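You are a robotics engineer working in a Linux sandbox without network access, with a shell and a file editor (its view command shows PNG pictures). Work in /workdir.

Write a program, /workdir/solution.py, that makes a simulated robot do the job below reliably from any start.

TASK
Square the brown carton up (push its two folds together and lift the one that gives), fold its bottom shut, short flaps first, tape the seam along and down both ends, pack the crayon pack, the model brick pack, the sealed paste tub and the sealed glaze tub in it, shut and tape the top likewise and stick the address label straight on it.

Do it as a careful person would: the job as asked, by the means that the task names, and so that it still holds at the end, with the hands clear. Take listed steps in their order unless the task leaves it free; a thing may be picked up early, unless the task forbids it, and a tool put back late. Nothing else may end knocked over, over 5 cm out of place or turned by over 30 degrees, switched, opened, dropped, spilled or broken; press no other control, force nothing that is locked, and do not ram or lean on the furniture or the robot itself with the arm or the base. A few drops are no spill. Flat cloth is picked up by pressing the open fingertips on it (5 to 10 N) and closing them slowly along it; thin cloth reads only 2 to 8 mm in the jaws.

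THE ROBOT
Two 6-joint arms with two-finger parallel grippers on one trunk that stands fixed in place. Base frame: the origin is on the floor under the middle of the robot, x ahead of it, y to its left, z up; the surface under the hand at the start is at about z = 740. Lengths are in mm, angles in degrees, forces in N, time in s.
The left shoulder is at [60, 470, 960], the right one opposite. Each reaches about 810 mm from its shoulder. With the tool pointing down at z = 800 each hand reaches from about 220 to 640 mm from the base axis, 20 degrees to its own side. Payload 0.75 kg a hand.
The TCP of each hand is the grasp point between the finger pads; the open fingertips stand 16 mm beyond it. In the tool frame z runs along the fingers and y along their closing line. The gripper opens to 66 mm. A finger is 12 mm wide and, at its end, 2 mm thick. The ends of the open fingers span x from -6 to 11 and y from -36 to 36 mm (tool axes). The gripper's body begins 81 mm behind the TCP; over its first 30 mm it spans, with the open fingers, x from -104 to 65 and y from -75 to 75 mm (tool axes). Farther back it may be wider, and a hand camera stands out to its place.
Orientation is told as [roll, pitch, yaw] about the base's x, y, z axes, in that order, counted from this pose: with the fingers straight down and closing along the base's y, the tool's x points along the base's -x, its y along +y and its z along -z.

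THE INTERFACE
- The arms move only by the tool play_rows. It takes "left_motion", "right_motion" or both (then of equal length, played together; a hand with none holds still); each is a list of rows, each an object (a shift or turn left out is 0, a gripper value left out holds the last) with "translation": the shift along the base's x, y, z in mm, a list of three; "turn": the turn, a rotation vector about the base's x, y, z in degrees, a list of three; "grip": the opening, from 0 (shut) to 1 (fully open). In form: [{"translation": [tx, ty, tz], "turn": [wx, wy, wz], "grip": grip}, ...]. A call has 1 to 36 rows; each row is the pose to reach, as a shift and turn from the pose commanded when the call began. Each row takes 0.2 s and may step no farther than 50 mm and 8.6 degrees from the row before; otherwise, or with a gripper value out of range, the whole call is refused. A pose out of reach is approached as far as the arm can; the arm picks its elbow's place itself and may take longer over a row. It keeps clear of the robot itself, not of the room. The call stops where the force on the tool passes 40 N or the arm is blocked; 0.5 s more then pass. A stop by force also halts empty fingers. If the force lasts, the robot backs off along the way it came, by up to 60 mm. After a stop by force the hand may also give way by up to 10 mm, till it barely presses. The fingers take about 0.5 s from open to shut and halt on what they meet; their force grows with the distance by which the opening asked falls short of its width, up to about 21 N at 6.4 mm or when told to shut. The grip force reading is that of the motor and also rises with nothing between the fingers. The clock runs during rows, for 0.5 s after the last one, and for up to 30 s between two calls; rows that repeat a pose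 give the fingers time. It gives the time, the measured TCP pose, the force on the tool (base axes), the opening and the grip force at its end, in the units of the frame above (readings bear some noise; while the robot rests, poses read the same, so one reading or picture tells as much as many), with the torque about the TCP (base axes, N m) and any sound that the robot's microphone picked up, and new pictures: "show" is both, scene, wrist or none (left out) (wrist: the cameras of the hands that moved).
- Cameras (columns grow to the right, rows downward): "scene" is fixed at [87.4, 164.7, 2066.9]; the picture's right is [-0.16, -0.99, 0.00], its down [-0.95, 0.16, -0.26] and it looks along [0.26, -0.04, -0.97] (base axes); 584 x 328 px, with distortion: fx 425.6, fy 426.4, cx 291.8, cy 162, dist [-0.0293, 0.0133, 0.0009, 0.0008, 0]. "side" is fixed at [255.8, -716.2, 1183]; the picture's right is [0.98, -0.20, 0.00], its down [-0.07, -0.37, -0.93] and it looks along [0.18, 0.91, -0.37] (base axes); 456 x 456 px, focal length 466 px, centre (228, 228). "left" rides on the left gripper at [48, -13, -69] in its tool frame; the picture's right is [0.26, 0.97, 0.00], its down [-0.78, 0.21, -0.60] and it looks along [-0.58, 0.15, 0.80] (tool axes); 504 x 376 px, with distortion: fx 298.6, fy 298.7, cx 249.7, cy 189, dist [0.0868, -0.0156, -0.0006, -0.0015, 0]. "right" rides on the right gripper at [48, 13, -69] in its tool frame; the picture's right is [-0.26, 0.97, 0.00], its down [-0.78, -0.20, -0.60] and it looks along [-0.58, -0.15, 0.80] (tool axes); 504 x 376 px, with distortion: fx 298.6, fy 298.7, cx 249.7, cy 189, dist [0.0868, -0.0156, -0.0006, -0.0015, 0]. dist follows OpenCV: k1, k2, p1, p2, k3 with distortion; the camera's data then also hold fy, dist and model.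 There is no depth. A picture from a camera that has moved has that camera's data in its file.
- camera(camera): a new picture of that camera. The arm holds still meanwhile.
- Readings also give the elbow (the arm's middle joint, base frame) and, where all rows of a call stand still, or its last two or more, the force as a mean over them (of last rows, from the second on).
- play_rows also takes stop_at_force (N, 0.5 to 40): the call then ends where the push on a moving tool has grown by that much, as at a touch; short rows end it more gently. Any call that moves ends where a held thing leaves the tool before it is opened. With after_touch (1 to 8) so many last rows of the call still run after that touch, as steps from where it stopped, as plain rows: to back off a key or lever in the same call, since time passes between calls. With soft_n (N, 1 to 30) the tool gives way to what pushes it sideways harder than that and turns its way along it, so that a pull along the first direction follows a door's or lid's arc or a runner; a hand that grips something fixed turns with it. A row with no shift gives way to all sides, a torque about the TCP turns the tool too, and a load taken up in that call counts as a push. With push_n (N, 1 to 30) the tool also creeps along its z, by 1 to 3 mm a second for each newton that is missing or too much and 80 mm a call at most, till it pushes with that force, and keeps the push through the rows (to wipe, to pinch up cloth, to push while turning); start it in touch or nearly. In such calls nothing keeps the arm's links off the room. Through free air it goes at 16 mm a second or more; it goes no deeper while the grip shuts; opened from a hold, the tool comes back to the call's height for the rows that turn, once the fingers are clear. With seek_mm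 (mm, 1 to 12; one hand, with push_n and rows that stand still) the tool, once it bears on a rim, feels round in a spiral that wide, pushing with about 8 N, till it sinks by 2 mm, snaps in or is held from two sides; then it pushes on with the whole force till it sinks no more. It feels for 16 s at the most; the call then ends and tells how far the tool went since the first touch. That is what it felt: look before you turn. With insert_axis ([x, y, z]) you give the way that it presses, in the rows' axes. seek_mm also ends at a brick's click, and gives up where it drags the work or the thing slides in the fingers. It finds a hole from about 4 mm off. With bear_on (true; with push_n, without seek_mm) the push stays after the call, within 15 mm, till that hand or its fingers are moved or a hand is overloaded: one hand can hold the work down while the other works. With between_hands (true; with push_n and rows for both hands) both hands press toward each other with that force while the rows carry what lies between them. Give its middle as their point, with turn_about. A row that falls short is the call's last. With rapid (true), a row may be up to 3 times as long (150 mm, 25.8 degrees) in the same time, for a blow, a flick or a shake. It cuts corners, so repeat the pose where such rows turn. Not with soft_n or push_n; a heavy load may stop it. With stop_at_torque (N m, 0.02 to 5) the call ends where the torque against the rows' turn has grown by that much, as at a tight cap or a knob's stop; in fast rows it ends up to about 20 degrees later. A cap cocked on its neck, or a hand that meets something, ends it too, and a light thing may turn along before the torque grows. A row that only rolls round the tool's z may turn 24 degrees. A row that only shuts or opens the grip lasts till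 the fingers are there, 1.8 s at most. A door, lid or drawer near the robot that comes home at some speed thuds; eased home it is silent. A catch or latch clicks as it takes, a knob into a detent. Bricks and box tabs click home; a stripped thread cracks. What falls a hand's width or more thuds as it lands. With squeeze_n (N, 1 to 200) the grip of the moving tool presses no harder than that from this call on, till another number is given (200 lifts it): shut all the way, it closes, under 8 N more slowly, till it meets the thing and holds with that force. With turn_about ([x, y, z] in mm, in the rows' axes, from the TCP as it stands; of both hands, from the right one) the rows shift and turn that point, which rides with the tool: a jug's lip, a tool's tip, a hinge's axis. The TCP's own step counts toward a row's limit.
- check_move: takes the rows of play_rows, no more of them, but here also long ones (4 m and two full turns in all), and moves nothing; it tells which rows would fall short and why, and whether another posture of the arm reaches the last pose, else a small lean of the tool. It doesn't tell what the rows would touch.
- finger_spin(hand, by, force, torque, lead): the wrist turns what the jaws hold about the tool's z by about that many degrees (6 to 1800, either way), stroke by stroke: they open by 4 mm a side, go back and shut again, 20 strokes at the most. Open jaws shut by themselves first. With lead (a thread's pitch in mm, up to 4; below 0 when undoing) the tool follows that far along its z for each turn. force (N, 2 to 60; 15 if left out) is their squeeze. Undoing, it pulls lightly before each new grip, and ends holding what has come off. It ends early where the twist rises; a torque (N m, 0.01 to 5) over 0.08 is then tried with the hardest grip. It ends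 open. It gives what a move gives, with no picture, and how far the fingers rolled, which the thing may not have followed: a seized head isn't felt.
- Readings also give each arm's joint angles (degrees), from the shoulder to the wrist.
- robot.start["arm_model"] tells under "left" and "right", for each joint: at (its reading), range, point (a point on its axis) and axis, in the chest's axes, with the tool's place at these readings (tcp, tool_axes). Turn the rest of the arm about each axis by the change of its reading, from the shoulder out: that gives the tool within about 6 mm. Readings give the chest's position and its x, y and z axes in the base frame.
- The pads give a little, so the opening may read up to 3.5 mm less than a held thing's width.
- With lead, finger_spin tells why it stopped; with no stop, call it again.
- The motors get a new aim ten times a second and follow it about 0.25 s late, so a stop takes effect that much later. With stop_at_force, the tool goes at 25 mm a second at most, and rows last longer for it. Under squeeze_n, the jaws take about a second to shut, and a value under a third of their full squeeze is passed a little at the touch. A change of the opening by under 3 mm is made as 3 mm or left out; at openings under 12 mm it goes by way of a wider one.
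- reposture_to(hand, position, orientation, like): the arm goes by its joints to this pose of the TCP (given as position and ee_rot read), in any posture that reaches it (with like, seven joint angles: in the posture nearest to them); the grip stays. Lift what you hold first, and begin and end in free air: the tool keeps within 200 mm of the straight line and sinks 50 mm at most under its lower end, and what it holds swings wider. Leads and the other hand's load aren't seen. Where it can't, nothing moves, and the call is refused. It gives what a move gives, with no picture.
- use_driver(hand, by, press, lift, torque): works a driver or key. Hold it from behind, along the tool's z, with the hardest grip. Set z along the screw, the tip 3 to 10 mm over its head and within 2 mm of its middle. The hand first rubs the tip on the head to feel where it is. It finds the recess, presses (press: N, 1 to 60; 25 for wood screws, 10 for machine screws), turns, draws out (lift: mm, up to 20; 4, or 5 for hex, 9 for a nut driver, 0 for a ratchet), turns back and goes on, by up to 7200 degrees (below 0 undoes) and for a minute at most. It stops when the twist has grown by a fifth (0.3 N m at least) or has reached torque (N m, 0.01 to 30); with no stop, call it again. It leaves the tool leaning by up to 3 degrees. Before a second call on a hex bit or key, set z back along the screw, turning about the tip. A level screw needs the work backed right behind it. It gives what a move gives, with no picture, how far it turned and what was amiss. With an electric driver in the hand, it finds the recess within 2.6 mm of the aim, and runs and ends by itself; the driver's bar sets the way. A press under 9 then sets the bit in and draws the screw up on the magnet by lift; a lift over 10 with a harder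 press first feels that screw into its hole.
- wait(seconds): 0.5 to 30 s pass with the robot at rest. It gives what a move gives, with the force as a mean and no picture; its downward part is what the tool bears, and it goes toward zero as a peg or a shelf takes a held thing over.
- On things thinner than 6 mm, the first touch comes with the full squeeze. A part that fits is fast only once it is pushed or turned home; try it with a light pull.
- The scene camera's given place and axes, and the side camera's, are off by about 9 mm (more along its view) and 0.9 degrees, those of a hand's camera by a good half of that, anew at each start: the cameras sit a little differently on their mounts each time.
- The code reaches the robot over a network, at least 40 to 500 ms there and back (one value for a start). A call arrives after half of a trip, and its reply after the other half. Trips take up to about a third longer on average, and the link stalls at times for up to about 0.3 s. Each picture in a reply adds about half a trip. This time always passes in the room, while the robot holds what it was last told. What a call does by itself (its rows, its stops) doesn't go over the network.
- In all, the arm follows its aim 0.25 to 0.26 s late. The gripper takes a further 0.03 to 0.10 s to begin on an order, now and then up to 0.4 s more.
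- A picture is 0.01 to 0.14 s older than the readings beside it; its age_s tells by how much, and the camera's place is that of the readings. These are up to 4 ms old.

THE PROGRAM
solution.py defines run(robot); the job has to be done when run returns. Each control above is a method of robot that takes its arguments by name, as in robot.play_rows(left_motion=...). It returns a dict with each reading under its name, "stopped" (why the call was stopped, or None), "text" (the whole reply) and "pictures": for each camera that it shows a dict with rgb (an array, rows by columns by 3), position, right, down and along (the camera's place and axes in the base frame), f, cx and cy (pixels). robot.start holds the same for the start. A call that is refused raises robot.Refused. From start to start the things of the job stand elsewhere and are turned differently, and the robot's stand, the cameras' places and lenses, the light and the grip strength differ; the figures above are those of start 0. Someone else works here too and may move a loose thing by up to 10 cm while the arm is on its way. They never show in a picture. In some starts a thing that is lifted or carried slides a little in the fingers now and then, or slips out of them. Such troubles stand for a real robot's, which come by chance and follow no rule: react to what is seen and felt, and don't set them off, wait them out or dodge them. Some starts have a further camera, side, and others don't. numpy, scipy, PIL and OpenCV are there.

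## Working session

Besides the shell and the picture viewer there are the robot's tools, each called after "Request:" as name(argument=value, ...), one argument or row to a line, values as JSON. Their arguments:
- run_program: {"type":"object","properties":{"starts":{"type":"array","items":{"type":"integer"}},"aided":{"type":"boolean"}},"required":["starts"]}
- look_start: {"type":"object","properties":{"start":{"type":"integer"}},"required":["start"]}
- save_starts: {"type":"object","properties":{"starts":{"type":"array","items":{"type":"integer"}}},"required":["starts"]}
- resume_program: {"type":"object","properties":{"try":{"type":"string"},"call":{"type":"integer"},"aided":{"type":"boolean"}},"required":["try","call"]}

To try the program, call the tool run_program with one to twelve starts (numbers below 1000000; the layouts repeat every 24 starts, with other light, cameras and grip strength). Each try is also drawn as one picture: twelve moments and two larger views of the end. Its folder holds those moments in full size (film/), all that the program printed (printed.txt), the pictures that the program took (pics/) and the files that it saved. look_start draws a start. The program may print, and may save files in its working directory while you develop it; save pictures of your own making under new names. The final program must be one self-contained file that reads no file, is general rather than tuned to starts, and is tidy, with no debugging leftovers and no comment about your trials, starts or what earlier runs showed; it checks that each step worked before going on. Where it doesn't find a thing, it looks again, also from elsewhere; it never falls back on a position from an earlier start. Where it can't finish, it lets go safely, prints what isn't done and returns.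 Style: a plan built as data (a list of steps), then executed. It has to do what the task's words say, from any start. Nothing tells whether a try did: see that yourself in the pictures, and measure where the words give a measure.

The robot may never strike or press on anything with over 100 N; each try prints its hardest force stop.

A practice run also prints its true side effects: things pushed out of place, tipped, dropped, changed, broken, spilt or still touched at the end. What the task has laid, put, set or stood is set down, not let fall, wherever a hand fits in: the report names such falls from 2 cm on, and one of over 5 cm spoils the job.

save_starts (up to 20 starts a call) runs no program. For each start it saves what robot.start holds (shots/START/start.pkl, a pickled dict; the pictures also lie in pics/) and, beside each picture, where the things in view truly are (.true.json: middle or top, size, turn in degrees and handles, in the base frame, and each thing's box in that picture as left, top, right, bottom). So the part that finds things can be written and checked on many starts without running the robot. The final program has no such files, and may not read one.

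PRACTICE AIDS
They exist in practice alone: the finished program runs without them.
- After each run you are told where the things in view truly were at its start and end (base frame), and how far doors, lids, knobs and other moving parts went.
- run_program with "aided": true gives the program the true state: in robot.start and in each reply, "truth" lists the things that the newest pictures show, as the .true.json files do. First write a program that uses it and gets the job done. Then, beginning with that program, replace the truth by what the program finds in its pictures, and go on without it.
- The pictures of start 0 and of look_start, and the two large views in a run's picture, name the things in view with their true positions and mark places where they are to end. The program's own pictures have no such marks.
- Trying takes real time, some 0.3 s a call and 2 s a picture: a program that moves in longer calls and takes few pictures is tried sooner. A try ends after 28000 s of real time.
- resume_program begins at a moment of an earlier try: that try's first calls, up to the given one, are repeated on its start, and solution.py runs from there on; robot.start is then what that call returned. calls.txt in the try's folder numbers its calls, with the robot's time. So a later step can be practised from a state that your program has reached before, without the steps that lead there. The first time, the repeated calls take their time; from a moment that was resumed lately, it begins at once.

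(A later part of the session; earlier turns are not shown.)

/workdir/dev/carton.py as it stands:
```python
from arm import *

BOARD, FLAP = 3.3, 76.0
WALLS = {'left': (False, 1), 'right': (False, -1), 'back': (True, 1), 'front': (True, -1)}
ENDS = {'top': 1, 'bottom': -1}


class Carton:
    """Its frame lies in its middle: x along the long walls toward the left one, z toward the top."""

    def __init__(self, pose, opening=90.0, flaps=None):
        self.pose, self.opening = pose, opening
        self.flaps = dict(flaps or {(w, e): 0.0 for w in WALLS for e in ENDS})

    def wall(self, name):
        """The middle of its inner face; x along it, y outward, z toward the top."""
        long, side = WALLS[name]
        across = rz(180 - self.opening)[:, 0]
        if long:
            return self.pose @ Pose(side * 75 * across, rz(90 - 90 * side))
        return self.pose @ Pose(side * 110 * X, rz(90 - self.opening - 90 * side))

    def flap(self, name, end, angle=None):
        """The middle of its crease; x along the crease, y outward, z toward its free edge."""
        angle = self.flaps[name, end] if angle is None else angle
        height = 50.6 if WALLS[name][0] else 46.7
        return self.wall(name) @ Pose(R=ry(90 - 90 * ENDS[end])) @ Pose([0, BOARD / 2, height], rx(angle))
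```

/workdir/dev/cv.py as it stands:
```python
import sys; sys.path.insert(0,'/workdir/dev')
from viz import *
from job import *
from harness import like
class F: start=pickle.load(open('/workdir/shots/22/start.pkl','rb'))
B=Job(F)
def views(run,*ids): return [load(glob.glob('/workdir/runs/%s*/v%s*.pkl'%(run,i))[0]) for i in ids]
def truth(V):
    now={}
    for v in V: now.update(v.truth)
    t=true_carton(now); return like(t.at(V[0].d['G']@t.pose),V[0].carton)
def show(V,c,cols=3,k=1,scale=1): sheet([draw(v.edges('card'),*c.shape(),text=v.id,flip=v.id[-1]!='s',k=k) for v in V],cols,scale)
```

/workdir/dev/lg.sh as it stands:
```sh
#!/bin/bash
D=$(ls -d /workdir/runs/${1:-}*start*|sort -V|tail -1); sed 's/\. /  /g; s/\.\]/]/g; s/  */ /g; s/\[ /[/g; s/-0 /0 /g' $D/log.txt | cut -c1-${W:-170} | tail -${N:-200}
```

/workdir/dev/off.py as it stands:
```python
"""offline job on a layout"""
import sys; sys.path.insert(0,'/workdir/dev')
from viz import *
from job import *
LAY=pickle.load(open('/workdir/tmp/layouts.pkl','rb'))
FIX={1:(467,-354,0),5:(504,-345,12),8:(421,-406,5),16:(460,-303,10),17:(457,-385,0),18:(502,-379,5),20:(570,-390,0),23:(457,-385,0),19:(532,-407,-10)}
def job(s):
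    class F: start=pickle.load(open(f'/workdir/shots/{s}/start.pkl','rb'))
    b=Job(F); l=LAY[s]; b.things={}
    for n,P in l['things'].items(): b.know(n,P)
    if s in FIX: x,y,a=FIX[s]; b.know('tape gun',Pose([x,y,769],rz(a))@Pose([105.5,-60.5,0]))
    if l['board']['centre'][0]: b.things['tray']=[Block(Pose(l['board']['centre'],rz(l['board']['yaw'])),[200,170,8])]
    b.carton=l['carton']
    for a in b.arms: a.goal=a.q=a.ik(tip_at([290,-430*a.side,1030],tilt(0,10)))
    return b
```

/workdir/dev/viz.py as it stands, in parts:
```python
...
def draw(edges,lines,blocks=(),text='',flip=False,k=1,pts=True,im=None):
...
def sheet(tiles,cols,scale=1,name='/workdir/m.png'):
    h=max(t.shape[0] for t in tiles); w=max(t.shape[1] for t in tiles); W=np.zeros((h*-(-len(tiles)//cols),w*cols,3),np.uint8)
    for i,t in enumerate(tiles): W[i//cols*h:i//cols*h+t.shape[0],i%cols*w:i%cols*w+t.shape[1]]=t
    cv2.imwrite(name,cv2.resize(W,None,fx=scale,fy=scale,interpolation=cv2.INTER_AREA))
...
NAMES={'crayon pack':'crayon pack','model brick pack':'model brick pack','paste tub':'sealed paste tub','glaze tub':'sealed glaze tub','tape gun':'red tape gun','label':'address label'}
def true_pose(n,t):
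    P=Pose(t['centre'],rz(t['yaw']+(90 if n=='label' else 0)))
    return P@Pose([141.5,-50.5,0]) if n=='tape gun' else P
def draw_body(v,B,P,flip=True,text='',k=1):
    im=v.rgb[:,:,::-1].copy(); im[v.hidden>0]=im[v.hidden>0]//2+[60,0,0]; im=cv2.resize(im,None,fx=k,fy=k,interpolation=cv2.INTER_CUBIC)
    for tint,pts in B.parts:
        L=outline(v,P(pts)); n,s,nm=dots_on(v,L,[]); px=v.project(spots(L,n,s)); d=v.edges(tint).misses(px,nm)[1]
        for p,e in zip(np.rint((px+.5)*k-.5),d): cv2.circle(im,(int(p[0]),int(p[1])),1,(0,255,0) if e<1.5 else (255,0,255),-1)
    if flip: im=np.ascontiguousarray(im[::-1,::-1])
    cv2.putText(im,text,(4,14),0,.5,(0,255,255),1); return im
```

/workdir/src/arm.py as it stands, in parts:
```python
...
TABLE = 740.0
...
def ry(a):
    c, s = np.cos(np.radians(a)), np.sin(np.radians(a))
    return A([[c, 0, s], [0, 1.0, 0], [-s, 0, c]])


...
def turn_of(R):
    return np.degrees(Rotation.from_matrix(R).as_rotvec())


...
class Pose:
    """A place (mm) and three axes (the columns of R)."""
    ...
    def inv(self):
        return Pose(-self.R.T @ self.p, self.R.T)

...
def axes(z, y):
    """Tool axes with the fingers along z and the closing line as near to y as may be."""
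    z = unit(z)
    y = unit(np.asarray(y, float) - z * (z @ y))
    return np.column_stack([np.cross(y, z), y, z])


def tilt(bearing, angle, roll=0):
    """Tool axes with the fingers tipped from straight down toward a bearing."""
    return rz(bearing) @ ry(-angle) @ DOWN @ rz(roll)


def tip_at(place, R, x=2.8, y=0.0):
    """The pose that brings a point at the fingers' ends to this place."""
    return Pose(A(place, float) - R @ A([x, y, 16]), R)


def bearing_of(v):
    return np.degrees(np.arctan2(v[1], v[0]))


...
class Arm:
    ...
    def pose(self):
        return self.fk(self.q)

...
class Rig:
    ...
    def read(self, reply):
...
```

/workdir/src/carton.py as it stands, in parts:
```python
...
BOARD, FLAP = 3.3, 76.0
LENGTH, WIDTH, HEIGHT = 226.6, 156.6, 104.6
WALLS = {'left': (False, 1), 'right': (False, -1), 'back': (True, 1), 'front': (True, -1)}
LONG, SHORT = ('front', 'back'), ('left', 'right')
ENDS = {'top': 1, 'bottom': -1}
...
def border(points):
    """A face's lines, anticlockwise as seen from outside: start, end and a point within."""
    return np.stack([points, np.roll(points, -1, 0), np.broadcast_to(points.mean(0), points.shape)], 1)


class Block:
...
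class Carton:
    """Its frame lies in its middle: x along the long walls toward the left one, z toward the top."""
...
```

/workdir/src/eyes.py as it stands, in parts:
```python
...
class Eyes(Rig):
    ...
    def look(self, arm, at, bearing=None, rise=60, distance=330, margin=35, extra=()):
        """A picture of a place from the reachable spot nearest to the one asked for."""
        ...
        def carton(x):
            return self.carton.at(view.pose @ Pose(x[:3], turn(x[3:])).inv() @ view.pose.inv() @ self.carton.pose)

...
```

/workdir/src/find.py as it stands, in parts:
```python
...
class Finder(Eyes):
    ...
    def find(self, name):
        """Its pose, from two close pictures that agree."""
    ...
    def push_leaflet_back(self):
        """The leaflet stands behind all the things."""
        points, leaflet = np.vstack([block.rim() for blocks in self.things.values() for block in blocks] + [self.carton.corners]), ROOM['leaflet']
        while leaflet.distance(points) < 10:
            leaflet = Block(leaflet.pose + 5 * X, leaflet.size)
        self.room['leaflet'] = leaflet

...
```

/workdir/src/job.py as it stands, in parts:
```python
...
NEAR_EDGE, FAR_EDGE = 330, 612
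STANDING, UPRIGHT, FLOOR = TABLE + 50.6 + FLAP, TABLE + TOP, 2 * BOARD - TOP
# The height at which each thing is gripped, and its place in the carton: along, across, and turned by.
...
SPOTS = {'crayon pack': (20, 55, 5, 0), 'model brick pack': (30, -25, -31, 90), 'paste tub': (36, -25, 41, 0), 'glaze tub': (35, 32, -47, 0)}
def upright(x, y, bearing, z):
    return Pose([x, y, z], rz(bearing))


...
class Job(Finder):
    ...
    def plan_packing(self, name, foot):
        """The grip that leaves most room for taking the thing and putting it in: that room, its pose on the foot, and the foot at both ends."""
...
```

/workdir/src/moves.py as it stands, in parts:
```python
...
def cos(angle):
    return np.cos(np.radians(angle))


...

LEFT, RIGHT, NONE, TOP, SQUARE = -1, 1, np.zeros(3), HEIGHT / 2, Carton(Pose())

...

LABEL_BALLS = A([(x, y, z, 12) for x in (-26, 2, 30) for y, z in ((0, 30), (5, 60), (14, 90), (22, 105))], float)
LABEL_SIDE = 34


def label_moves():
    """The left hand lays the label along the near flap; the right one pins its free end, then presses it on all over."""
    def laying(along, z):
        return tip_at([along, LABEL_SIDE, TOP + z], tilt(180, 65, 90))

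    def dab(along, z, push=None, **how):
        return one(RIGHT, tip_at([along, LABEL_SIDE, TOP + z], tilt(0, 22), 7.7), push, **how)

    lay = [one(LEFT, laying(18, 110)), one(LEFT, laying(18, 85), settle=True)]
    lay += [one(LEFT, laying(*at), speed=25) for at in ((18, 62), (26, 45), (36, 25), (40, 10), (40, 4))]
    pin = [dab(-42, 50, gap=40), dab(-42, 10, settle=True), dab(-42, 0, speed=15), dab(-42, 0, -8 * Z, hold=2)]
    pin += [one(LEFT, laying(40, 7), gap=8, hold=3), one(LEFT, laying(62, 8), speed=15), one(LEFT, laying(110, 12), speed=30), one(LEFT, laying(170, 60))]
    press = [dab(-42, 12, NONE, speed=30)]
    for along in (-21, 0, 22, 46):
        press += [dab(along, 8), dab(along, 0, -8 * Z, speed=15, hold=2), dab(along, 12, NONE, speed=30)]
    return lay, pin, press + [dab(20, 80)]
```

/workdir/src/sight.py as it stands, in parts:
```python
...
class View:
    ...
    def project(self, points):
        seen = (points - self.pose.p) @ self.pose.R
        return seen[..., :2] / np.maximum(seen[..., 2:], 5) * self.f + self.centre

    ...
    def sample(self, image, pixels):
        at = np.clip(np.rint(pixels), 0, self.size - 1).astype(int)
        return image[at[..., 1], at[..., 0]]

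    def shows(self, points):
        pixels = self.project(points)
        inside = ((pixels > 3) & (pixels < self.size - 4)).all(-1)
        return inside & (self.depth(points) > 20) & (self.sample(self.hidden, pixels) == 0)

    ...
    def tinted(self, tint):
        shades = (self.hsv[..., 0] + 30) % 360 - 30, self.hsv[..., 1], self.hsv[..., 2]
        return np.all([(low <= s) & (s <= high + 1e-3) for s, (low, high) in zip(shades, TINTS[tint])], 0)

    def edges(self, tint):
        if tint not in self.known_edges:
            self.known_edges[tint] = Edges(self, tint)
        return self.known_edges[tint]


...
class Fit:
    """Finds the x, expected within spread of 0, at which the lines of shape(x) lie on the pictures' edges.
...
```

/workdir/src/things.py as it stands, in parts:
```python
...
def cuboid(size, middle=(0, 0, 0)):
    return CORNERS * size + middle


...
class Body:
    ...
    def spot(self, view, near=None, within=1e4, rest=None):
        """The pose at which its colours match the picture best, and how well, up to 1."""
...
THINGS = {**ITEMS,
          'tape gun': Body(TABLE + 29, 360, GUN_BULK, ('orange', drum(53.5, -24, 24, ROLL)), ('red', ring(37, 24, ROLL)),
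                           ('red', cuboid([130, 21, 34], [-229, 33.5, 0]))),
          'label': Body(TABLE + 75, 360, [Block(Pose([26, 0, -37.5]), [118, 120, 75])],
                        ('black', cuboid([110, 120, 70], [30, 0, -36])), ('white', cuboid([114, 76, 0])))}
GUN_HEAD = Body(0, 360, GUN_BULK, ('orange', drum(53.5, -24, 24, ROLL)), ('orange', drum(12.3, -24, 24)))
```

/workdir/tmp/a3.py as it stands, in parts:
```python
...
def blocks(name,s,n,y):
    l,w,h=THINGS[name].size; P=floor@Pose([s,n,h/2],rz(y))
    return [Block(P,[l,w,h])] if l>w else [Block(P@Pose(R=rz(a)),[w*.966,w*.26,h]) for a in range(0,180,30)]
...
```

View /workdir/m.png

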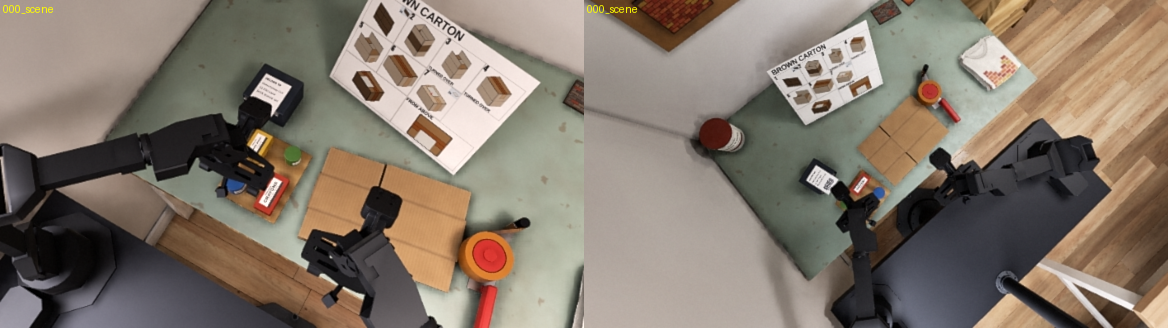

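```bash
cd /workdir && cat > tmp/pk.py <<'E'
import sys,re; sys.path.insert(0,'/workdir/dev')
from off import *
L=open('/workdir/tmp/dry_a.txt').read().splitlines()+open('/workdir/tmp/dry_b.txt').read().splitlines()
for l in L:
    s=int(l.split()[0])
    if sys.argv[1:] and str(s) not in sys.argv[1:]: continue
    P=[list(map(float,m.split())) for m in re.findall(r'\[([-\d. ]+)\]',l)]; x,y,a=[p for p in P if len(p)==3 and 80<p[2]<105][0]
    for dy in ([0] if not sys.argv[1:] else [0,-10,-20,-30]):
        b=job(s); b.push_leaflet_back(); b.carton=Carton(upright(x,y+dy,a,UPRIGHT)); b.carton.set(LONG,-66); b.carton.flaps.update({(w,'bottom'):90 for w in WALLS}); out=[]
        for n in ITEMS:
            mid=Pose(THINGS[n].size[2]/2*Z); b.things.pop(n); w,g,f,sp=b.plan_packing(n,b.places[n]@mid.inv()); b.packed[n]=sp@mid; out.append('%.0f(p%.0f a%.0f)'%(w,turn_of(g.R@DOWN)[1],g.p[0]))
        print(s,dy,*out,flush=True)
E
OMP_NUM_THREADS=1 python3 tmp/pk.py > tmp/o1.txt & OMP_NUM_THREADS=1 python3 tmp/pk.py 10 9 4; wait; cat tmp/o1.txt
```

```text
4 0 8(p0 a30) 7(p-18 a1) 12(p-9 a2) 7(p-24 a0)
4 -10 8(p0 a30) 7(p-18 a1) 12(p-9 a2) 10(p-24 a0)
4 -20 8(p0 a30) 7(p-18 a1) 11(p-24 a0) 10(p-24 a0)
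4 -30 8(p0 a30) 6(p-24 a0) 9(p-18 a1) 10(p-18 a1)
9 0 8(p0 a30) 7(p-18 a1) 5(p18 a5) 10(p-24 a0)
9 -10 8(p0 a30) 7(p-24 a0) 10(p-24 a0) 10(p-24 a0)
9 -20 8(p0 a30) 5(p-24 a0) 8(p-18 a1) 10(p-18 a1)
9 -30 8(p0 a30) -99(p0 a3) 5(p-24 a0) 10(p-18 a1)
10 0 -3(p9 a4) 8(p-9 a2) 12(p-9 a2) 10(p-24 a0)
10 -10 -0(p0 a30) 7(p-18 a1) 11(p-24 a0) 10(p-24 a0)
10 -20 7(p0 a30) 7(p-24 a0) 9(p-18 a1) 10(p-18 a1)
10 -30 8(p0 a30) 4(p-24 a0) 6(p-24 a0) 10(p-18 a1)
0 0 8(p0 a30) 8(p-9 a2) 12(p-9 a2) 10(p-24 a0)
1 0 8(p0 a30) 8(p-9 a2) 12(p-9 a2) 10(p-24 a0)
2 0 8(p0 a30) 8(p-9 a2) 12(p-9 a2) 10(p-24 a0)
3 0 8(p0 a30) 7(p-18 a1) 12(p-9 a2) 10(p-24 a0)
4 0 8(p0 a30) 7(p-18 a1) 12(p-9 a2) 7(p-24 a0)
5 0 8(p0 a30) 8(p-9 a2) 12(p-9 a2) 10(p-24 a0)
6 0 8(p0 a30) 8(p-9 a2) 12(p9 a4) 10(p-24 a0)
7 0 8(p0 a30) 7(p9 a-3) 12(p-9 a2) 10(p-24 a0)
8 0 8(p0 a30) 8(p-9 a2) 12(p-9 a2) 10(p-24 a0)
9 0 8(p0 a30) 7(p-18 a1) 5(p18 a5) 10(p-24 a0)
10 0 -3(p9 a4) 8(p-9 a2) 12(p-9 a2) 10(p-24 a0)
11 0 8(p0 a30) 8(p-9 a2) 12(p-9 a2) 10(p-24 a0)
12 0 8(p0 a30) 7(p9 a-3) 12(p-9 a2) 10(p-24 a0)
13 0 8(p0 a30) 7(p9 a-3) 12(p-9 a2) 10(p-24 a0)
14 0 8(p0 a30) 8(p-9 a2) 12(p-9 a2) 10(p-24 a0)
15 0 8(p0 a30) 7(p-24 a0) 12(p-9 a2) 10(p-24 a0)
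16 0 8(p0 a30) 8(p-9 a2) 12(p-9 a2) 10(p-24 a0)
17 0 8(p0 a30) 8(p-9 a2) 12(p-9 a2) 10(p-24 a0)
18 0 8(p0 a30) 8(p-9 a2) 12(p-9 a2) 10(p-24 a0)
19 0 8(p0 a30) 8(p-9 a2) 12(p-9 a2) 7(p-24 a0)
20 0 8(p0 a30) 8(p-9 a2) 12(p-9 a2) 10(p-24 a0)
21 0 8(p0 a30) 8(p-9 a2) 12(p-9 a2) 10(p-24 a0)
22 0 8(p0 a30) 7(p-18 a1) 12(p-9 a2) 10(p-24 a0)
23 0 8(p0 a30) 7(p-18 a1) 12(p-9 a2) 10(p-24 a0)
```

```bash
cd /workdir && cat src/sight.py | sed -n 1,200p; for r in 082 083 084; do echo $r; dev/lg.sh $r | grep -E "^(1[6-9]|20) |packing" | cut -c1-90; done
```

```text
from carton import *

# ---------------------------------------------------------------- pictures, and shapes fitted to their edges

# Ranges of hue, saturation and brightness, and the mix of red, green and blue that falls where the tint ends.
TINTS = {'card': ((15, 42), (.27, 1), (30, 255), (1.1, -.5, -.6)),
         'orange': ((18, 39), (.7, 1), (60, 255), (1, 0, -1)),
         'red': ((-15, 14), (.55, 1), (45, 255), (1, -1.3, .3)),
         'yellow': ((38, 56), (.6, 1), (70, 255), (0, 1, -1)),
         'blue': ((200, 232), (.55, 1), (45, 255), (-1, 0, 1)),
         'green': ((80, 130), (.42, 1), (35, 255), (-.8, 1.2, -.4)),
         'white': ((-30, 330), (0, .2), (150, 255), (0, .3, .4)),
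         'black': ((-30, 330), (0, 1), (0, 62), (-.3, -.4, -.3))}
SLOPES = 16


class View:
    """A picture freed of its lens's distortion; pose holds the camera's right, down and along."""

    def __init__(self, picture, pose):
        self.pose = pose
        self.f, self.centre = A([picture['f'], picture.get('fy', picture['f'])]), A([picture['cx'], picture['cy']])
        K = A([[self.f[0], 0, self.centre[0]], [0, self.f[1], self.centre[1]], [0, 0, 1]])
        self.size = A(picture['rgb'].shape[1::-1])
        maps = cv2.initUndistortRectifyMap(K, A(picture.get('dist', np.zeros(5)), float), None, K, tuple(self.size), cv2.CV_32FC1)
        self.rgb = cv2.remap(np.ascontiguousarray(picture['rgb']), *maps, cv2.INTER_CUBIC, borderMode=cv2.BORDER_REPLICATE)
        self.hsv = cv2.cvtColor(cv2.GaussianBlur(self.rgb.astype(np.float32), (0, 0), .8), cv2.COLOR_RGB2HSV)
        self.hidden = np.any([(m < 9) | (m > n - 4) for m, n in zip(maps, self.size)], 0).astype(np.uint8)
        self.known_edges = {}

    def project(self, points):
        seen = (points - self.pose.p) @ self.pose.R
        return seen[..., :2] / np.maximum(seen[..., 2:], 5) * self.f + self.centre

    def depth(self, points):
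        return (points - self.pose.p) @ self.pose.R[:, 2]

    def on_level(self, pixels, z):
        rays = np.insert((pixels - self.centre) / self.f, 2, 1, axis=-1) @ self.pose.R.T
        return self.pose.p + rays * ((z - self.pose.p[2]) / np.minimum(rays[..., 2:], -1e-3))

    def sample(self, image, pixels):
        at = np.clip(np.rint(pixels), 0, self.size - 1).astype(int)
        return image[at[..., 1], at[..., 0]]

    def shows(self, points):
        pixels = self.project(points)
        inside = ((pixels > 3) & (pixels < self.size - 4)).all(-1)
        return inside & (self.depth(points) > 20) & (self.sample(self.hidden, pixels) == 0)

    def hide_hull(self, points):
        hull = cv2.convexHull(np.clip(self.project(points), -4000, 4000).astype(np.int32))
        cv2.fillConvexPoly(self.hidden, hull, 1)
        cv2.polylines(self.hidden, [hull], True, 1, 7)

    def hide_balls(self, middles, radii):
        for (u, v), depth, radius in zip(self.project(middles), self.depth(middles), radii):
            if depth > radius + 20:
                cv2.circle(self.hidden, (int(u), int(v)), int(radius * self.f[0] / depth + 3), 1, -1)

    def tinted(self, tint):
        shades = (self.hsv[..., 0] + 30) % 360 - 30, self.hsv[..., 1], self.hsv[..., 2]
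        return np.all([(low <= s) & (s <= high + 1e-3) for s, (low, high) in zip(shades, TINTS[tint])], 0)

    def edges(self, tint):
        if tint not in self.known_edges:
            self.known_edges[tint] = Edges(self, tint)
        return self.known_edges[tint]


class Edges:
    """The points where a tint ends, with a table of the nearest one for each pixel and direction."""

    def __init__(self, view, tint):
        self.view = view
        signal = cv2.GaussianBlur(view.rgb.astype(np.float32) @ A(TINTS[tint][3], np.float32), (0, 0), 1)
        gx, gy = (cv2.Scharr(signal, -1, *d) / -32 for d in ((1, 0), (0, 1)))
        power, slope = np.hypot(gx, gy), np.arctan2(gy, gx)
        u, v = np.meshgrid(*(np.arange(n, dtype=np.float32) for n in view.size))
        back, ahead = (cv2.remap(power, u + k * np.cos(slope), v + k * np.sin(slope), cv2.INTER_LINEAR) for k in (-1, 1))
        floor = np.maximum(max(1.4, 3.2 * np.median(power)), .25 * cv2.dilate(power, np.ones((7, 7))))
        near_tint = cv2.dilate(view.tinted(tint).astype(np.uint8), np.ones((7, 7))) > 0
        keep = (power > back) & (power >= ahead) & (power > floor) & near_tint & (view.hidden == 0)
        _, chains, sizes, _ = cv2.connectedComponentsWithStats(keep.astype(np.uint8))
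        keep &= sizes[chains, 4] >= 7
        keep[0, 0] = True
        shift = np.clip(.5 * (back - ahead)[keep] / np.minimum((back + ahead - 2 * power)[keep], -1e-6), -.7, .7)
        self.points = np.column_stack([u[keep] + shift * np.cos(slope[keep]), v[keep] + shift * np.sin(slope[keep])])
        self.points[0] = -1000
        self.nearest = np.zeros((SLOPES, *keep.shape), np.int32)
        for k in range(SLOPES):
            chosen = np.abs(wrap(np.degrees(slope[keep]) - k * 360 / SLOPES)) < 25
            chosen[0] = True
            free = np.ones(keep.shape, np.uint8)
            free[keep] = ~chosen
            labels = cv2.distanceTransformWithLabels(free, cv2.DIST_L2, 5, labelType=cv2.DIST_LABEL_PIXEL)[1]
            self.nearest[k] = np.flatnonzero(chosen)[labels - 1]

    def misses(self, pixels, normals):
        """For points of a line: how far the nearest like edge lies across it, and how far in all."""
        k = np.rint(np.arctan2(normals[..., 1], normals[..., 0]) / 2 / np.pi * SLOPES).astype(int) % SLOPES
        at = np.clip(np.rint(pixels), 0, self.view.size - 1).astype(int)
        off = self.points[self.nearest[k, at[..., 1], at[..., 0]]] - pixels
        across = (off * normals).sum(-1)
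        along = np.abs(off[..., 0] * normals[..., 1] - off[..., 1] * normals[..., 0])
        return across, np.hypot(across, np.maximum(along - 1.5, 0))


def unscreened(eye, points, blocks):
    """Which points no block hides from the eye."""
    if not blocks:
        return np.ones(len(points), bool)
    middles, turns = A([b.pose.p for b in blocks]), A([b.pose.R for b in blocks])
    halves = A([b.size / 2 - .25 for b in blocks])[:, None]
    start, way = (eye - middles[:, None]) @ turns, (points - eye) @ turns + 1e-9
    first, second = (-halves - start) / way, (halves - start) / way
    enter, leave = np.minimum(first, second).max(2), np.maximum(first, second).min(2)
    return ~((enter < leave) & (enter < 1) & (leave > 0)).any(0)


def dots_on(view, lines, blocks, spacing=4, chosen=True):
    """Dots along those parts of the lines that show: line numbers, shares of the line, and the way outward in the picture."""
    ends = view.project(lines)
    run = ends[:, 1] - ends[:, 0]
    length = np.linalg.norm(run, axis=1)
    normal = np.cross(lines[:, 1] - lines[:, 0], lines[:, 2] - lines[:, 0])
    facing = (normal * (view.pose.p - lines[:, 0])).sum(1) > 0
    counts = np.where(chosen & facing & (view.depth(lines) > 20).all(1) & (length > 1), np.minimum(length / spacing + np.arange(len(lines)) * .618 % 1, 150), 0).astype(int)
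    number = np.repeat(np.arange(len(lines)), counts)
    share = (np.arange(len(number)) - np.repeat(np.cumsum(counts) - counts, counts) + .5) / counts[number]
    points = spots(lines, number, share)
    keep = view.shows(points)
    keep[keep] = unscreened(view.pose.p, points[keep], blocks)
    number = number[keep]
    return number, share[keep], run[number, ::-1] * [-1, 1] / length[number, None]


def spots(lines, number, share):
    return lines[..., number, 0, :] * (1 - share[:, None]) + lines[..., number, 1, :] * share[:, None]


def closeness(distance, blur):
    return np.exp(-.5 * np.minimum(distance / blur, 8) ** 2)


def support(sights, lines, blocks, blur=1.5):
    """How many dots of the lines lie on edges, and how many show at all."""
    found = shown = 0
    for edges, chosen in sights:
        number, share, normals = dots_on(edges.view, lines, blocks, chosen=chosen)
        found += closeness(edges.misses(edges.view.project(spots(lines, number, share)), normals)[1], blur).sum()
        shown += len(number)
    return found, shown


class Fit:
    """Finds the x, expected within spread of 0, at which the lines of shape(x) lie on the pictures' edges.

    Each sight pairs a picture's edges with a choice of the lines that belong on them."""

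    def __init__(self, sights, shape, spread, search=True, start=None):
        self.sights, self.shape, self.spread = sights, shape, A(spread, float)
        self.x = np.zeros(len(spread)) if start is None else A(start, float)
        self.sureness = np.zeros((len(spread),) * 2)
        if search:
            self.search(self.spread)
            self.search(self.spread / 4)
        for blurs in ((3, 2, 1.5, 1), (1.5, 1, 1, .8)):
            self.linearise(3)
            self.x = self.x + self.descend(np.zeros((1, len(self.x))), blurs)[0]
        self.found, self.shown = support(sights, *shape(self.x))
        self.share = self.found / max(self.shown, 1)

    def linearise(self, spacing):
        lines, blocks = self.shape(self.x)
        rates = A([self.shape(self.x + step * .05)[0] - lines for step in np.eye(len(self.x))]) / .05
        self.parts = []
        for edges, chosen in self.sights:
            number, share, normals = dots_on(edges.view, lines, blocks, spacing, chosen)
            points, rate = spots(lines, number, share), spots(rates, number, share)
            pull = ((edges.view.project(points + rate * .05) - edges.view.project(points)) * normals).sum(-1) / .05
            self.parts.append((edges, points, rate, normals, pull))
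        self.pull = np.hstack([part[-1] for part in self.parts])

    def misses(self, steps):
        pairs = [edges.misses(edges.view.project(points + np.tensordot(steps, rate, 1)), normals) for edges, points, rate, normals, _ in self.parts]
        return [np.hstack(column) for column in zip(*pairs)]

    def worth(self, steps, blur):
        return closeness(self.misses(steps)[1], blur).sum(1) - .5 * (((self.x + steps) / self.spread) ** 2).sum(1)

    def descend(self, steps, blurs):
        for blur in blurs:
            across, distance = self.misses(steps)
            weighed = (1 + (distance / blur / 1.6) ** 2)[:, None] ** -2 * self.pull / blur ** 2
            self.sureness = weighed[0] @ self.pull.T
            slope = (weighed @ across[..., None])[..., 0] - (self.x + steps) / self.spread ** 2
            steps = steps + np.linalg.solve(weighed @ self.pull.T + np.diag(self.spread ** -2), slope[..., None])[..., 0]
        return steps

082
16 pack crayon pack @622
 packing 8.67 [0 -9 0] [1.8 0 24.4] [-23 -20 -45.7] -90.0
17 pack model brick pack @662
 packing 9.82 [0 18 0] [19.5 0 34.8] [66 -8 -45.7] 180.0
18 pack paste tub @702
 packing 9.37 [0 32 0] [5.6 0 38.6] [-78 0 -45.7] 0.00
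19 pack glaze tub @740
 packing 11.5 [0 -18 0] [0.8 0 39.6] [16 49 -45.7] 90.0
20 check_packing @781
083
16 pack crayon pack @622
 packing 8.19 [0 0 0] [29.8 0 26 ] [55 5 -45.7] 180.0
17 pack model brick pack @664
 packing 6.46 [0 -24 0] [0.1 0 36.6] [-25 -31 -45.7] -90.0
18 pack paste tub @702
 packing 11.7 [0 -9 0] [1.8 0 42.4] [-25 41 -45.7] 105.0
19 pack glaze tub @743
 packing 10.3 [0 -24 0] [0.1 0 41.6] [32 -47 -45.7] -60.0
20 check_packing @781
084
```

```bash
cd /workdir && sed -n 200,243p src/sight.py; cat dev/viz.py | head -50; ls runs/083*/v0[67]*l.pkl | xargs -n1 basename | tr '\n' ' '
```

```text
    def search(self, spread):
        self.linearise(8)
        if not self.pull.size:
            return
        blur = np.clip(np.sqrt(((self.pull * spread[:, None]) ** 2).sum(0).mean()) / 3, 2.5, 9)
        steps = np.random.default_rng(1).normal(size=(1500, len(spread))) * spread * np.linspace(0, 1.5, 1500)[:, None] ** .4
        worth = np.concatenate([self.worth(part, blur) for part in np.split(steps, 5)])
        steps = self.descend(steps[np.r_[0, np.argsort(-worth)[:40]]], np.geomspace(blur, 1.2, 9))
        self.x = self.x + steps[self.worth(steps, 1.5).argmax()]


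def nudged(pose, x):
    """The pose shifted along x and y, turned about the vertical, raised, and tipped about x and y."""
    x = np.r_[x, np.zeros(6 - len(x))]
    return Pose(pose.p + x[[0, 1, 3]], turn([x[4], x[5], 0]) @ rz(x[2]) @ pose.R)


def ring(radius, z, middle=(0, 0), count=32):
    return A([radius * rz(a)[:, 0] for a in np.arange(count) * 360 / count]) + [*middle, z]


def outline(view, points):
    """The lines round a convex body as this view sees it."""
    hull = cv2.convexHull(view.project(points).astype(np.float32), clockwise=True, returnPoints=False)[:, 0]
    return border(points[hull])


FINGER_CUTS = ((16, -2.1, 7.7, .3, 2.8), (-20, -14.4, 15.3, 3.5, 17.5), (-60, -24, 24, 3, 33))


def finger_corners(gap, side, cuts=FINGER_CUTS):
    return A([(x, side * (gap / 2 + y), z) for z, *ends in cuts for x in ends[:2] for y in ends[2:]])


def find_mount(picture, mount, gap):
    """Where the camera sits on its hand, from the outlines of the open fingers."""
    view = View(picture, mount)
    for spread in (5, 1.5):
        lines = np.vstack([outline(view, finger_corners(gap, side, FINGER_CUTS[:2])) for side in (-1, 1)])
        lines = lines[lines[:, :2, 2].max(1) > 0]
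        fit = Fit([(view.edges('black'), True)], lambda x: (lines - x, []), [spread] * 3)
        view.pose = view.pose + fit.x
    return view.pose, fit
import sys; sys.path.insert(0,'/workdir/src')
from things import *
import pickle,glob,time
np.set_printoptions(suppress=True,linewidth=200,precision=1)
def draw(edges,lines,blocks=(),text='',flip=False,k=1,pts=True,im=None):
    v=edges.view; im=v.rgb[:,:,::-1].copy(); im[v.hidden>0]=im[v.hidden>0]//2+[60,0,0]
    im=cv2.resize(im,None,fx=k,fy=k,interpolation=cv2.INTER_CUBIC); S=lambda p:np.rint((p+.5)*k-.5).astype(int)
    if pts:
        p=S(edges.points[1:]).clip(0,A(im.shape[1::-1])-1); im[p[:,1],p[:,0]]=(255,255,255)
    n,s,nm=dots_on(v,lines,list(blocks)); px=v.project(spots(lines,n,s)); d=edges.misses(px,nm)[1]
    for p,e in zip(S(px),d): cv2.circle(im,(int(p[0]),int(p[1])),1,(0,255,0) if e<1.5 else (255,0,255),-1)
    if flip: im=np.ascontiguousarray(im[::-1,::-1])
    cv2.putText(im,text,(4,14),0,.5,(0,255,255),1); return im
def sheet(tiles,cols,scale=1,name='/workdir/m.png'):
    h=max(t.shape[0] for t in tiles); w=max(t.shape[1] for t in tiles); W=np.zeros((h*-(-len(tiles)//cols),w*cols,3),np.uint8)
    for i,t in enumerate(tiles): W[i//cols*h:i//cols*h+t.shape[0],i%cols*w:i%cols*w+t.shape[1]]=t
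    cv2.imwrite(name,cv2.resize(W,None,fx=scale,fy=scale,interpolation=cv2.INTER_AREA))
def mount0(h):
    s=1 if h=='left' else -1
    al=unit([-0.5765,0.152*s,0.8028]); return Pose([48.1,-12.8*s,-69.7],axes(al,np.cross(al,[0.2556*s,0.9668,0])))
HAND_LENS=dict(f=298.6,fy=298.7,cx=249.7,cy=189.0,dist=[0.0868,-0.0156,-0.0006,-0.0015,0])
def true_carton(now,prev=None):
    obs=[]; c=Carton(Pose(),90,prev.flaps if prev else None); c.opening=prev.opening if prev else 90
    for n,t in now.items():
        w=n.split()[2:]
        if not n.startswith('brown carton') or 'now' not in t: continue
        if w[1]=='wall': c.opening=180-t['now'] if w[0]=='back' else t['now']; obs.append((w[0],None,t))
        else: c.flaps[w[0],w[1]]=t['now']; obs.append((w[0],w[1],t))
    if len(obs)<2: return None
    def pts():
        return A([p for w,e,t in obs for F in [c.flap(w,e) if e else c.wall(w)] for p in ([F([0,0,38]),F.p] if e else [F([0,1.65,0])])])
    P=pts(); Q=A([p for w,e,t in obs for p in ([t['centre'],t['pivot']] if e else [t['centre']])],float)
    if len(P)<3: return None
    R=Rotation.align_vectors(Q-Q.mean(0),P-P.mean(0))[0].as_matrix(); c.pose=Pose(Q.mean(0)-R@P.mean(0),R); c.rms=np.abs(pts()-Q).max(); c.seen={(w,e) for w,e,t in obs}; return c
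def load(f):
    d=pickle.load(open(f,'rb')); v=View.__new__(View); v.rgb=cv2.imdecode(d['rgb'],1); v.hidden=np.unpackbits(d['hidden'])[:v.rgb[...,0].size].reshape(v.rgb.shape[:2])
    v.pose,v.f,v.centre,v.size,v.known_edges=d['pose'],d['f'],d['centre'],A(v.rgb.shape[1::-1]),{}
    v.hsv=cv2.cvtColor(cv2.GaussianBlur(v.rgb.astype(np.float32),(0,0),.8),cv2.COLOR_RGB2HSV); v.truth,v.carton,v.d,v.id=d['truth'],d['carton'],d,f[-9:-4]; return v

NAMES={'crayon pack':'crayon pack','model brick pack':'model brick pack','paste tub':'sealed paste tub','glaze tub':'sealed glaze tub','tape gun':'red tape gun','label':'address label'}
def true_pose(n,t):
    P=Pose(t['centre'],rz(t['yaw']+(90 if n=='label' else 0)))
    return P@Pose([141.5,-50.5,0]) if n=='tape gun' else P
def draw_body(v,B,P,flip=True,text='',k=1):
    im=v.rgb[:,:,::-1].copy(); im[v.hidden>0]=im[v.hidden>0]//2+[60,0,0]; im=cv2.resize(im,None,fx=k,fy=k,interpolation=cv2.INTER_CUBIC)
    for tint,pts in B.parts:
        L=outline(v,P(pts)); n,s,nm=dots_on(v,L,[]); px=v.project(spots(L,n,s)); d=v.edges(tint).misses(px,nm)[1]
        for p,e in zip(np.rint((px+.5)*k-.5),d): cv2.circle(im,(int(p[0]),int(p[1])),1,(0,255,0) if e<1.5 else (255,0,255),-1)
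    if flip: im=np.ascontiguousarray(im[::-1,::-1])
    cv2.putText(im,text,(4,14),0,.5,(0,255,255),1); return im
v0625l.pkl v0628l.pkl v0634l.pkl v0646l.pkl v0657l.pkl v0660l.pkl v0667l.pkl v0670l.pkl v0676l.pkl v0687l.pkl v0695l.pkl v0698l.pkl v0705l.pkl v0708l.pkl v0714l.pkl v0725l.pkl v0736l.pkl v0739l.pkl v0746l.pkl v0749l.pkl v0754l.pkl v0766l.pkl v0774l.pkl v0777l.pkl v0784l.pkl v0791l.pkl 
```

```bash
cd /workdir && cat > tmp/t1.py <<'E'
import sys; sys.path.insert(0,'/workdir/dev')
from cv import *
ids=dict(zip(ITEMS,(('0646','0657'),('0687','0695'),('0725','0736'),('0766','0774'))))
GR=dict(zip(ITEMS,((0,27),(-24,-6.5),(-9,0),(-24,0)))); T=[]
for n,(a,b) in ids.items():
    v,w,f=views('083',a+'l',b+'l','0791l'); body=THINGS[n]; mid=Pose(body.size[2]/2*Z)
    hand=v.d['L'][0]; t=v.truth.get(NAMES[n]); pitch,along=GR[n]
    grip=tip_at([along if n!='model brick pack' else 0,0,SPOTS[n][0]],ry(pitch)@DOWN)@Pose([0,0,10]); held=grip.inv()@mid
    mv=lambda _,x: hand@Pose([x[0],x[3],x[1]],ry(x[2]))@held
    for off in (0,1):
        h0=held
        if off: held=Pose([6,0,-5],ry(8))@held
        P,fit=body.fit([v],None,[6,6,8,1],mv); held=h0
        print(n,'in hand',fit.x,'%.2f/%d'%(fit.share,fit.found),(hand.inv()@P).inv().p,'true err',hand.R.T@(P.p-v.d['G'](t['centre'])) if t else None)
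    T.append(draw_body(v,body,P))
    for u in (w,f):
        c=u.carton; rest=Pose([0,0,c.pose.p[2]+FLOOR+body.size[2]/2]); P,sc=body.spot(u,c.pose.p,115,rest); t=u.truth.get(NAMES[n])
        Q,fit=body.fit([u],P,[4,4,4,3,4,4],screens=c.blocks().values())
        print('    in carton %.2f'%sc,c.pose.inv()(P.p),'fit %.2f/%d'%(fit.share,fit.found),c.pose.inv()(Q.p),'true',c.pose.inv()(u.d['G'](t['centre'])) if t else None)
    T.append(draw_body(f,body,Q))
sheet(T,4,.7)
E
python3 tmp/t1.py
```

```text
crayon pack in hand [-2.9  0.7  1.4  0.1] 0.88/260 [26.8 -0.1 16.6] true err [-2.4 -1.7  4. ]
crayon pack in hand [-3.  -3.  -1.6 -0. ] 0.91/74 [33.8  0.   8.5] true err [ 4.8 -1.8 -7.2]
    in carton 0.66 [ 52.3   3.6 -35.7] fit 1.00/141 [ 53.4   3.3 -38.7] true [ 54.    2.4 -35.3]
    in carton 0.65 [ 52.6   5.  -35.7] fit 0.99/113 [ 53.7   3.8 -39.6] true [ 54.4   3.8 -35.3]
model brick pack in hand [-3.4 -1.5  0.6 -0.9] 0.61/173 [-2.3  0.9 16.9] true err [ 1.  -1.2  2.7]
model brick pack in hand [ -7.1   4.5 -14.7  -0.9] 0.49/134 [-0.3  0.9 20.8] true err [ 2.  -1.2  6.3]
    in carton 0.63 [-20.2 -32.3 -28.7] fit 0.99/85 [-23.8 -32.3 -33.8] true [-23.2 -32.6 -29.3]
    in carton 0.61 [-22.6 -30.9 -28.7] fit 0.99/81 [-23.7 -31.6 -34. ] true [-22.7 -31.5 -29.3]
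paste tub in hand [0.3 4.7 7.7 0.8] 0.67/82 [ 0.7 -0.8 27. ] true err [-0.6  1.5  2.3]
paste tub in hand [-5.7  9.7 -0.3  0.8] 0.67/82 [ 0.7 -0.8 27. ] true err [-0.6  1.5  2.3]
    in carton 0.87 [-23.3  37.5 -25.7] fit 1.00/40 [-25.5  37.  -31.4] true [-25.1  36.2 -26.3]
    in carton 0.87 [-23.1  35.4 -25.7] fit 0.99/40 [-25.2  36.7 -31.8] true [-24.8  36.1 -26.3]
glaze tub in hand [ 2.5  9.8 -5.1 -0.5] 0.83/77 [-0.7  0.5 32.6] true err [0.4 0.  4. ]
glaze tub in hand [ -4.5  13.2 -13.1  -0.5] 0.83/77 [-0.7  0.5 32.6] true err [0.4 0.  4. ]
    in carton 0.78 [ 23.6 -48.  -26.7] fit 0.93/28 [ 24.4 -50.3 -34.9] true [ 28.2 -50.  -27.3]
    in carton 0.80 [ 24.2 -46.8 -26.7] fit 0.95/29 [ 24.6 -49.4 -34.7] true [ 28.8 -48.8 -27.3]
```

View /workdir/m.png

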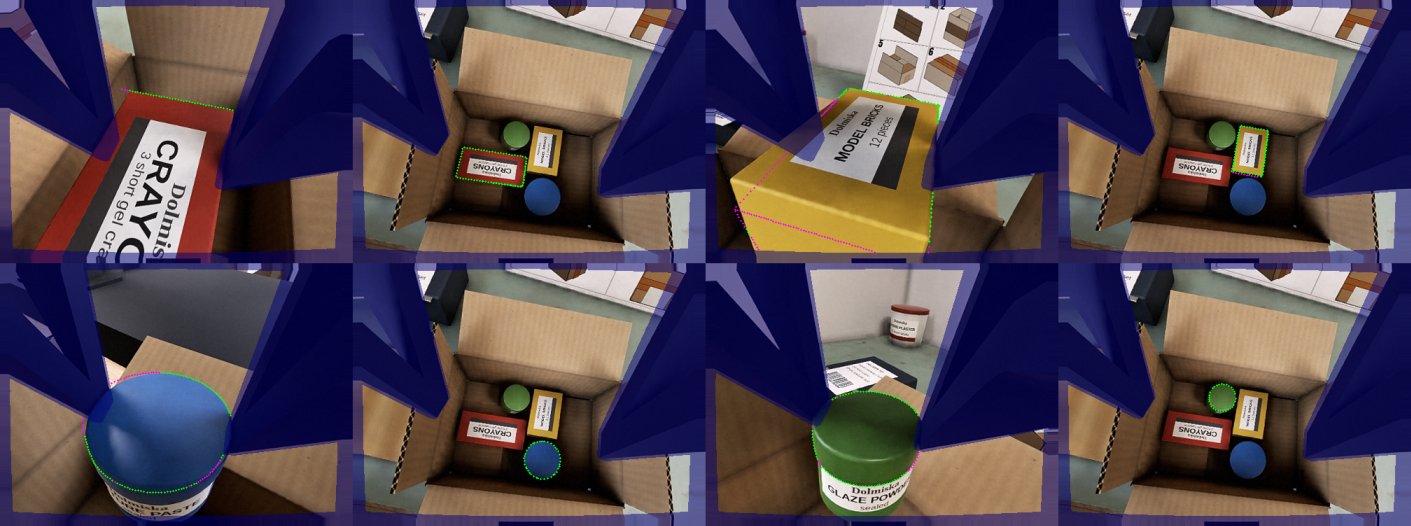

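```bash
cd /workdir && cat > tmp/t2.py <<'E'
import sys; sys.path.insert(0,'/workdir/dev')
from cv import *
a,b,c=views('087','1098l','1101r','1226r')
hand=b.d['L'][0]; pts=hand(A([(x,y,z) for x in (-20,2,24) for y,z in ((0,35),(3,50),(7,70),(14,90))],float))
print('held hsv',b.sample(b.hsv,b.project(pts)).round(2).tolist(), b.shows(pts))
for v in (b,)+tuple(views('087','10[0-9][0-9]l'))[:1]:
    print(v.id,'feeder',THINGS['label'].spot(v,v.d['places']['label'].p,60)[1], v.shows(v.d['places']['label'].p[None]))
LAB=Body(0,180,[Block(Pose(),[114,76,0])],('white',cuboid([114,76,0])))
rest=Pose([0,0,c.carton.pose.p[2]+TOP]); P,sc=LAB.spot(c,c.carton.pose.p,130,rest); Q,f=LAB.fit([c],P,[4,4,4]); r=c.carton.pose.inv()@Q
print(sc,f.share,f.found,r.p,bearing_of(r.R[:,0])); t=c.truth[NAMES['label']]; r=c.carton.pose.inv()@c.d['G']@true_pose('label',t); print(r.p,bearing_of(r.R[:,0]))
im=b.rgb[:,:,::-1].copy()
for p in b.project(pts): cv2.circle(im,(int(p[0]),int(p[1])),1,(0,255,0),-1)
cv2.imwrite('m.png',cv2.resize(im[::-1,::-1][150:330,150:350],None,fx=2,fy=2))
E
python3 tmp/t2.py; dev/lg.sh 087 | tail -8; ls runs/087*/*.png runs/087*/film | head -30
```

```text
held hsv [[14.4399995803833, 0.14000000059604645, 171.75999450683594], [20.639999389648438, 0.20000000298023224, 134.9499969482422], [21.459999084472656, 0.18000000715255737, 171.5399932861328], [58.470001220703125, 0.1599999964237213, 85.94999694824219], [14.079999923706055, 0.12999999523162842, 153.5], [18.760000228881836, 0.20999999344348907, 129.86000061035156], [19.219999313354492, 0.18000000715255737, 172.6199951171875], [52.380001068115234, 0.1599999964237213, 85.4000015258789], [12.699999809265137, 0.11999999731779099, 165.66000366210938], [20.15999984741211, 0.18000000715255737, 147.85000610351562], [64.9000015258789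, 0.12999999523162842, 82.19000244140625], [59.220001220703125, 0.15000000596046448, 85.68000030517578]] [ True  True  True  True  True  True  True  True  True  True  True  True]
1101r feeder 0.113197714 [ True]
1085l feeder 0.3909592 [ True]
0.86902577 0.9946111496902366 101.45033726840413 [ 2.6 29.3 52.3] 0.6503265133121124
[ 2.6 29.5 52.7] -178.9595638760921
 1198 r[27 34 62][0 1 -0] g40 c [1 -1 0] [0 0 0] 88 [92 90 90 90]
 1202 r[27 34 54][0 1 -0] g39 c [1 -1 0] [0 0 0] 88 [92 90 90 90]
 1206 r[27 34 66][1 0 -1] g40 c [1 -1 0] [0 0 0] 88 [92 90 90 90]
 1210 r[51 34 62][0 1 -0] g40 c [1 -1 0] [0 0 0] 88 [92 90 90 90]
 1214 r[51 34 54][0 1 -0] g40 c [1 -1 0] [0 0 0] 88 [92 90 90 90]
 1218 r[51 34 66][1 0 1] g40 c [1 -1 0] [0 0 0] 88 [92 90 90 90]
 1222 r[25 34 134][0 1 -1] g40 c [1 -1 0] [0 0 0] 88 [92 90 90 90]
32 park @1226
runs/087_start22/film.png

runs/087_start22/film:
00_1651s.png
01_1930s.png
02_2022s.png
03_2029s.png
04_2041s.png
05_2048s.png
06_2057s.png
07_2071s.png
08_2077s.png
09_2083s.png
10_2089s.png
11_2105s.png
```

View /workdir/m.png

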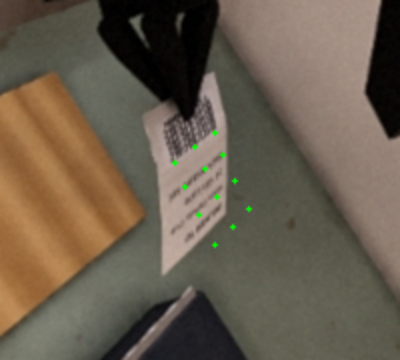

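```bash
cd /workdir && python3 - <<'E'
import re
def sub(f,a,b,n=1):
    s=open('src/'+f).read(); assert s.count(a)>=1,(f,a); open('src/'+f,'w').write(s.replace(a,b) if n==0 else s.replace(a,b,n))
sub('moves.py','((0, 30), (5, 60), (14, 90), (22, 105))','((0, 30), (-5, 60), (-14, 90), (-22, 105))')
sub('moves.py','LABEL_SIDE = 34','LABEL_SIDE = 36')
sub('moves.py','''def label_moves():
    """The left hand lays the label along the near flap; the right one pins its free end, then presses it on all over."""
    def laying(along, z):
        return tip_at([along, LABEL_SIDE, TOP + z], tilt(180, 65, 90))
''','''def label_moves(slip=Pose()):
    """The left hand lays the label along the near flap; the right one pins its free end, then presses it on all over."""
    def laying(along, z):
        return tip_at([along, LABEL_SIDE, TOP + z], tilt(180, 65, 90)) @ slip.inv()
''')
sub('things.py','''GUN_HEAD =''','''STUCK_LABEL = Body(0, 180, [Block(Pose(), [114, 76, 0])], ('white', cuboid([114, 76, 0])))
GUN_HEAD =''')
open('src/things.py','a').write('''

def hanging_label(droop):
    """The border of the label's printed face, in the axes of the hand that pinches its end."""
    slopes = np.radians(droop * np.linspace(0, 1, 6) ** .6)
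    middle = np.cumsum([(2.8, 0, -1)] + [(0, -19 * np.sin(a), 19 * np.cos(a)) for a in slopes], 0)
    return border(np.vstack([middle - 38 * X, middle[::-1] + 38 * X]))
''')
open('src/find.py','a').write('''
    def label_slip(self, view):
        """How the label has shifted and turned in the left hand's fingers, in that tool's axes."""
        def slip(x):
            return Pose([x[0], 0, x[1]], ry(x[2]))

        hand = self.L.pose
        fit = Fit([(view.edges('white'), True)], lambda x: ((hand @ slip(x))(hanging_label(25 + x[3])), []), [4, 4, 4, 10])
        return slip(fit.x), fit

    def see_in_carton(self, name):
        """The pose of a thing in the carton's frame, or None if it isn't there."""
        carton, body = self.carton, THINGS[name]
        rest = Pose([0, 0, carton.pose([0, 0, FLOOR + body.size[2] / 2])[2]])
        for rise in (88, 72):
            view = self.look(self.L, carton.pose.p, rise=rise, distance=300)
            pose, score = body.spot(view, carton.pose.p, 115, rest)
            pose = carton.pose.inv() @ body.fit([view], pose, [4, 4, 4], screens=carton.blocks().values())[0]
            if score > .3 and (np.abs(pose.p[:2]) < [95, 60]).all():
                return pose
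        return None
''')
sub('job.py','STANDING, UPRIGHT, FLOOR = TABLE + 50.6 + FLAP, TABLE + TOP, 2 * BOARD - TOP','STANDING, UPRIGHT = TABLE + 50.6 + FLAP, TABLE + TOP')
sub('moves.py',"LEFT, RIGHT, NONE, TOP, SQUARE = -1, 1, np.zeros(3), HEIGHT / 2, Carton(Pose())","LEFT, RIGHT, NONE, SQUARE = -1, 1, np.zeros(3), Carton(Pose())")
sub('carton.py',"LENGTH, WIDTH, HEIGHT = 226.6, 156.6, 104.6\n","LENGTH, WIDTH, HEIGHT = 226.6, 156.6, 104.6\nTOP, FLOOR = HEIGHT / 2, 2 * BOARD - HEIGHT / 2\n")
E
cat > tmp/t2.py <<'E'
import sys; sys.path.insert(0,'/workdir/dev')
from cv import *
b,c=views('087','1101r','1085l'); hand=b.d['L'][0]
class L: pose=hand
B.L=L; P,f=B.label_slip(b); print(f.x,f.share,f.found,f.shown)
t=b.truth[NAMES['label']]; print(t, hand.inv()(b.d['G'](t['centre'])))
a=draw(b.edges('white'),(hand@P)(hanging_label(25+f.x[3])),flip=True,k=2)[300:660,300:700]
m=c.rgb[:,:,::-1].copy(); m[c.tinted('white')]=(0,255,0); m[c.tinted('black')]=(255,0,0); sheet([a,c.rgb[::-1,::-1,::-1],m[::-1,::-1]],3,.8)
E
python3 tmp/t2.py
```

```text
[ 0.7 -1.3 -0.4 -7. ] 0.915380925409035 47.599808121269824 52
{'name': 'address label', 'centre': [402.0, 247.0, 939.0], 'size': [76.0, 114.0, 0.0], 'yaw': -90.0, 'tilt': 39, 'foot_top_z': [906.0, 972.0]} [ 3.8 -9.9 53.9]
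```

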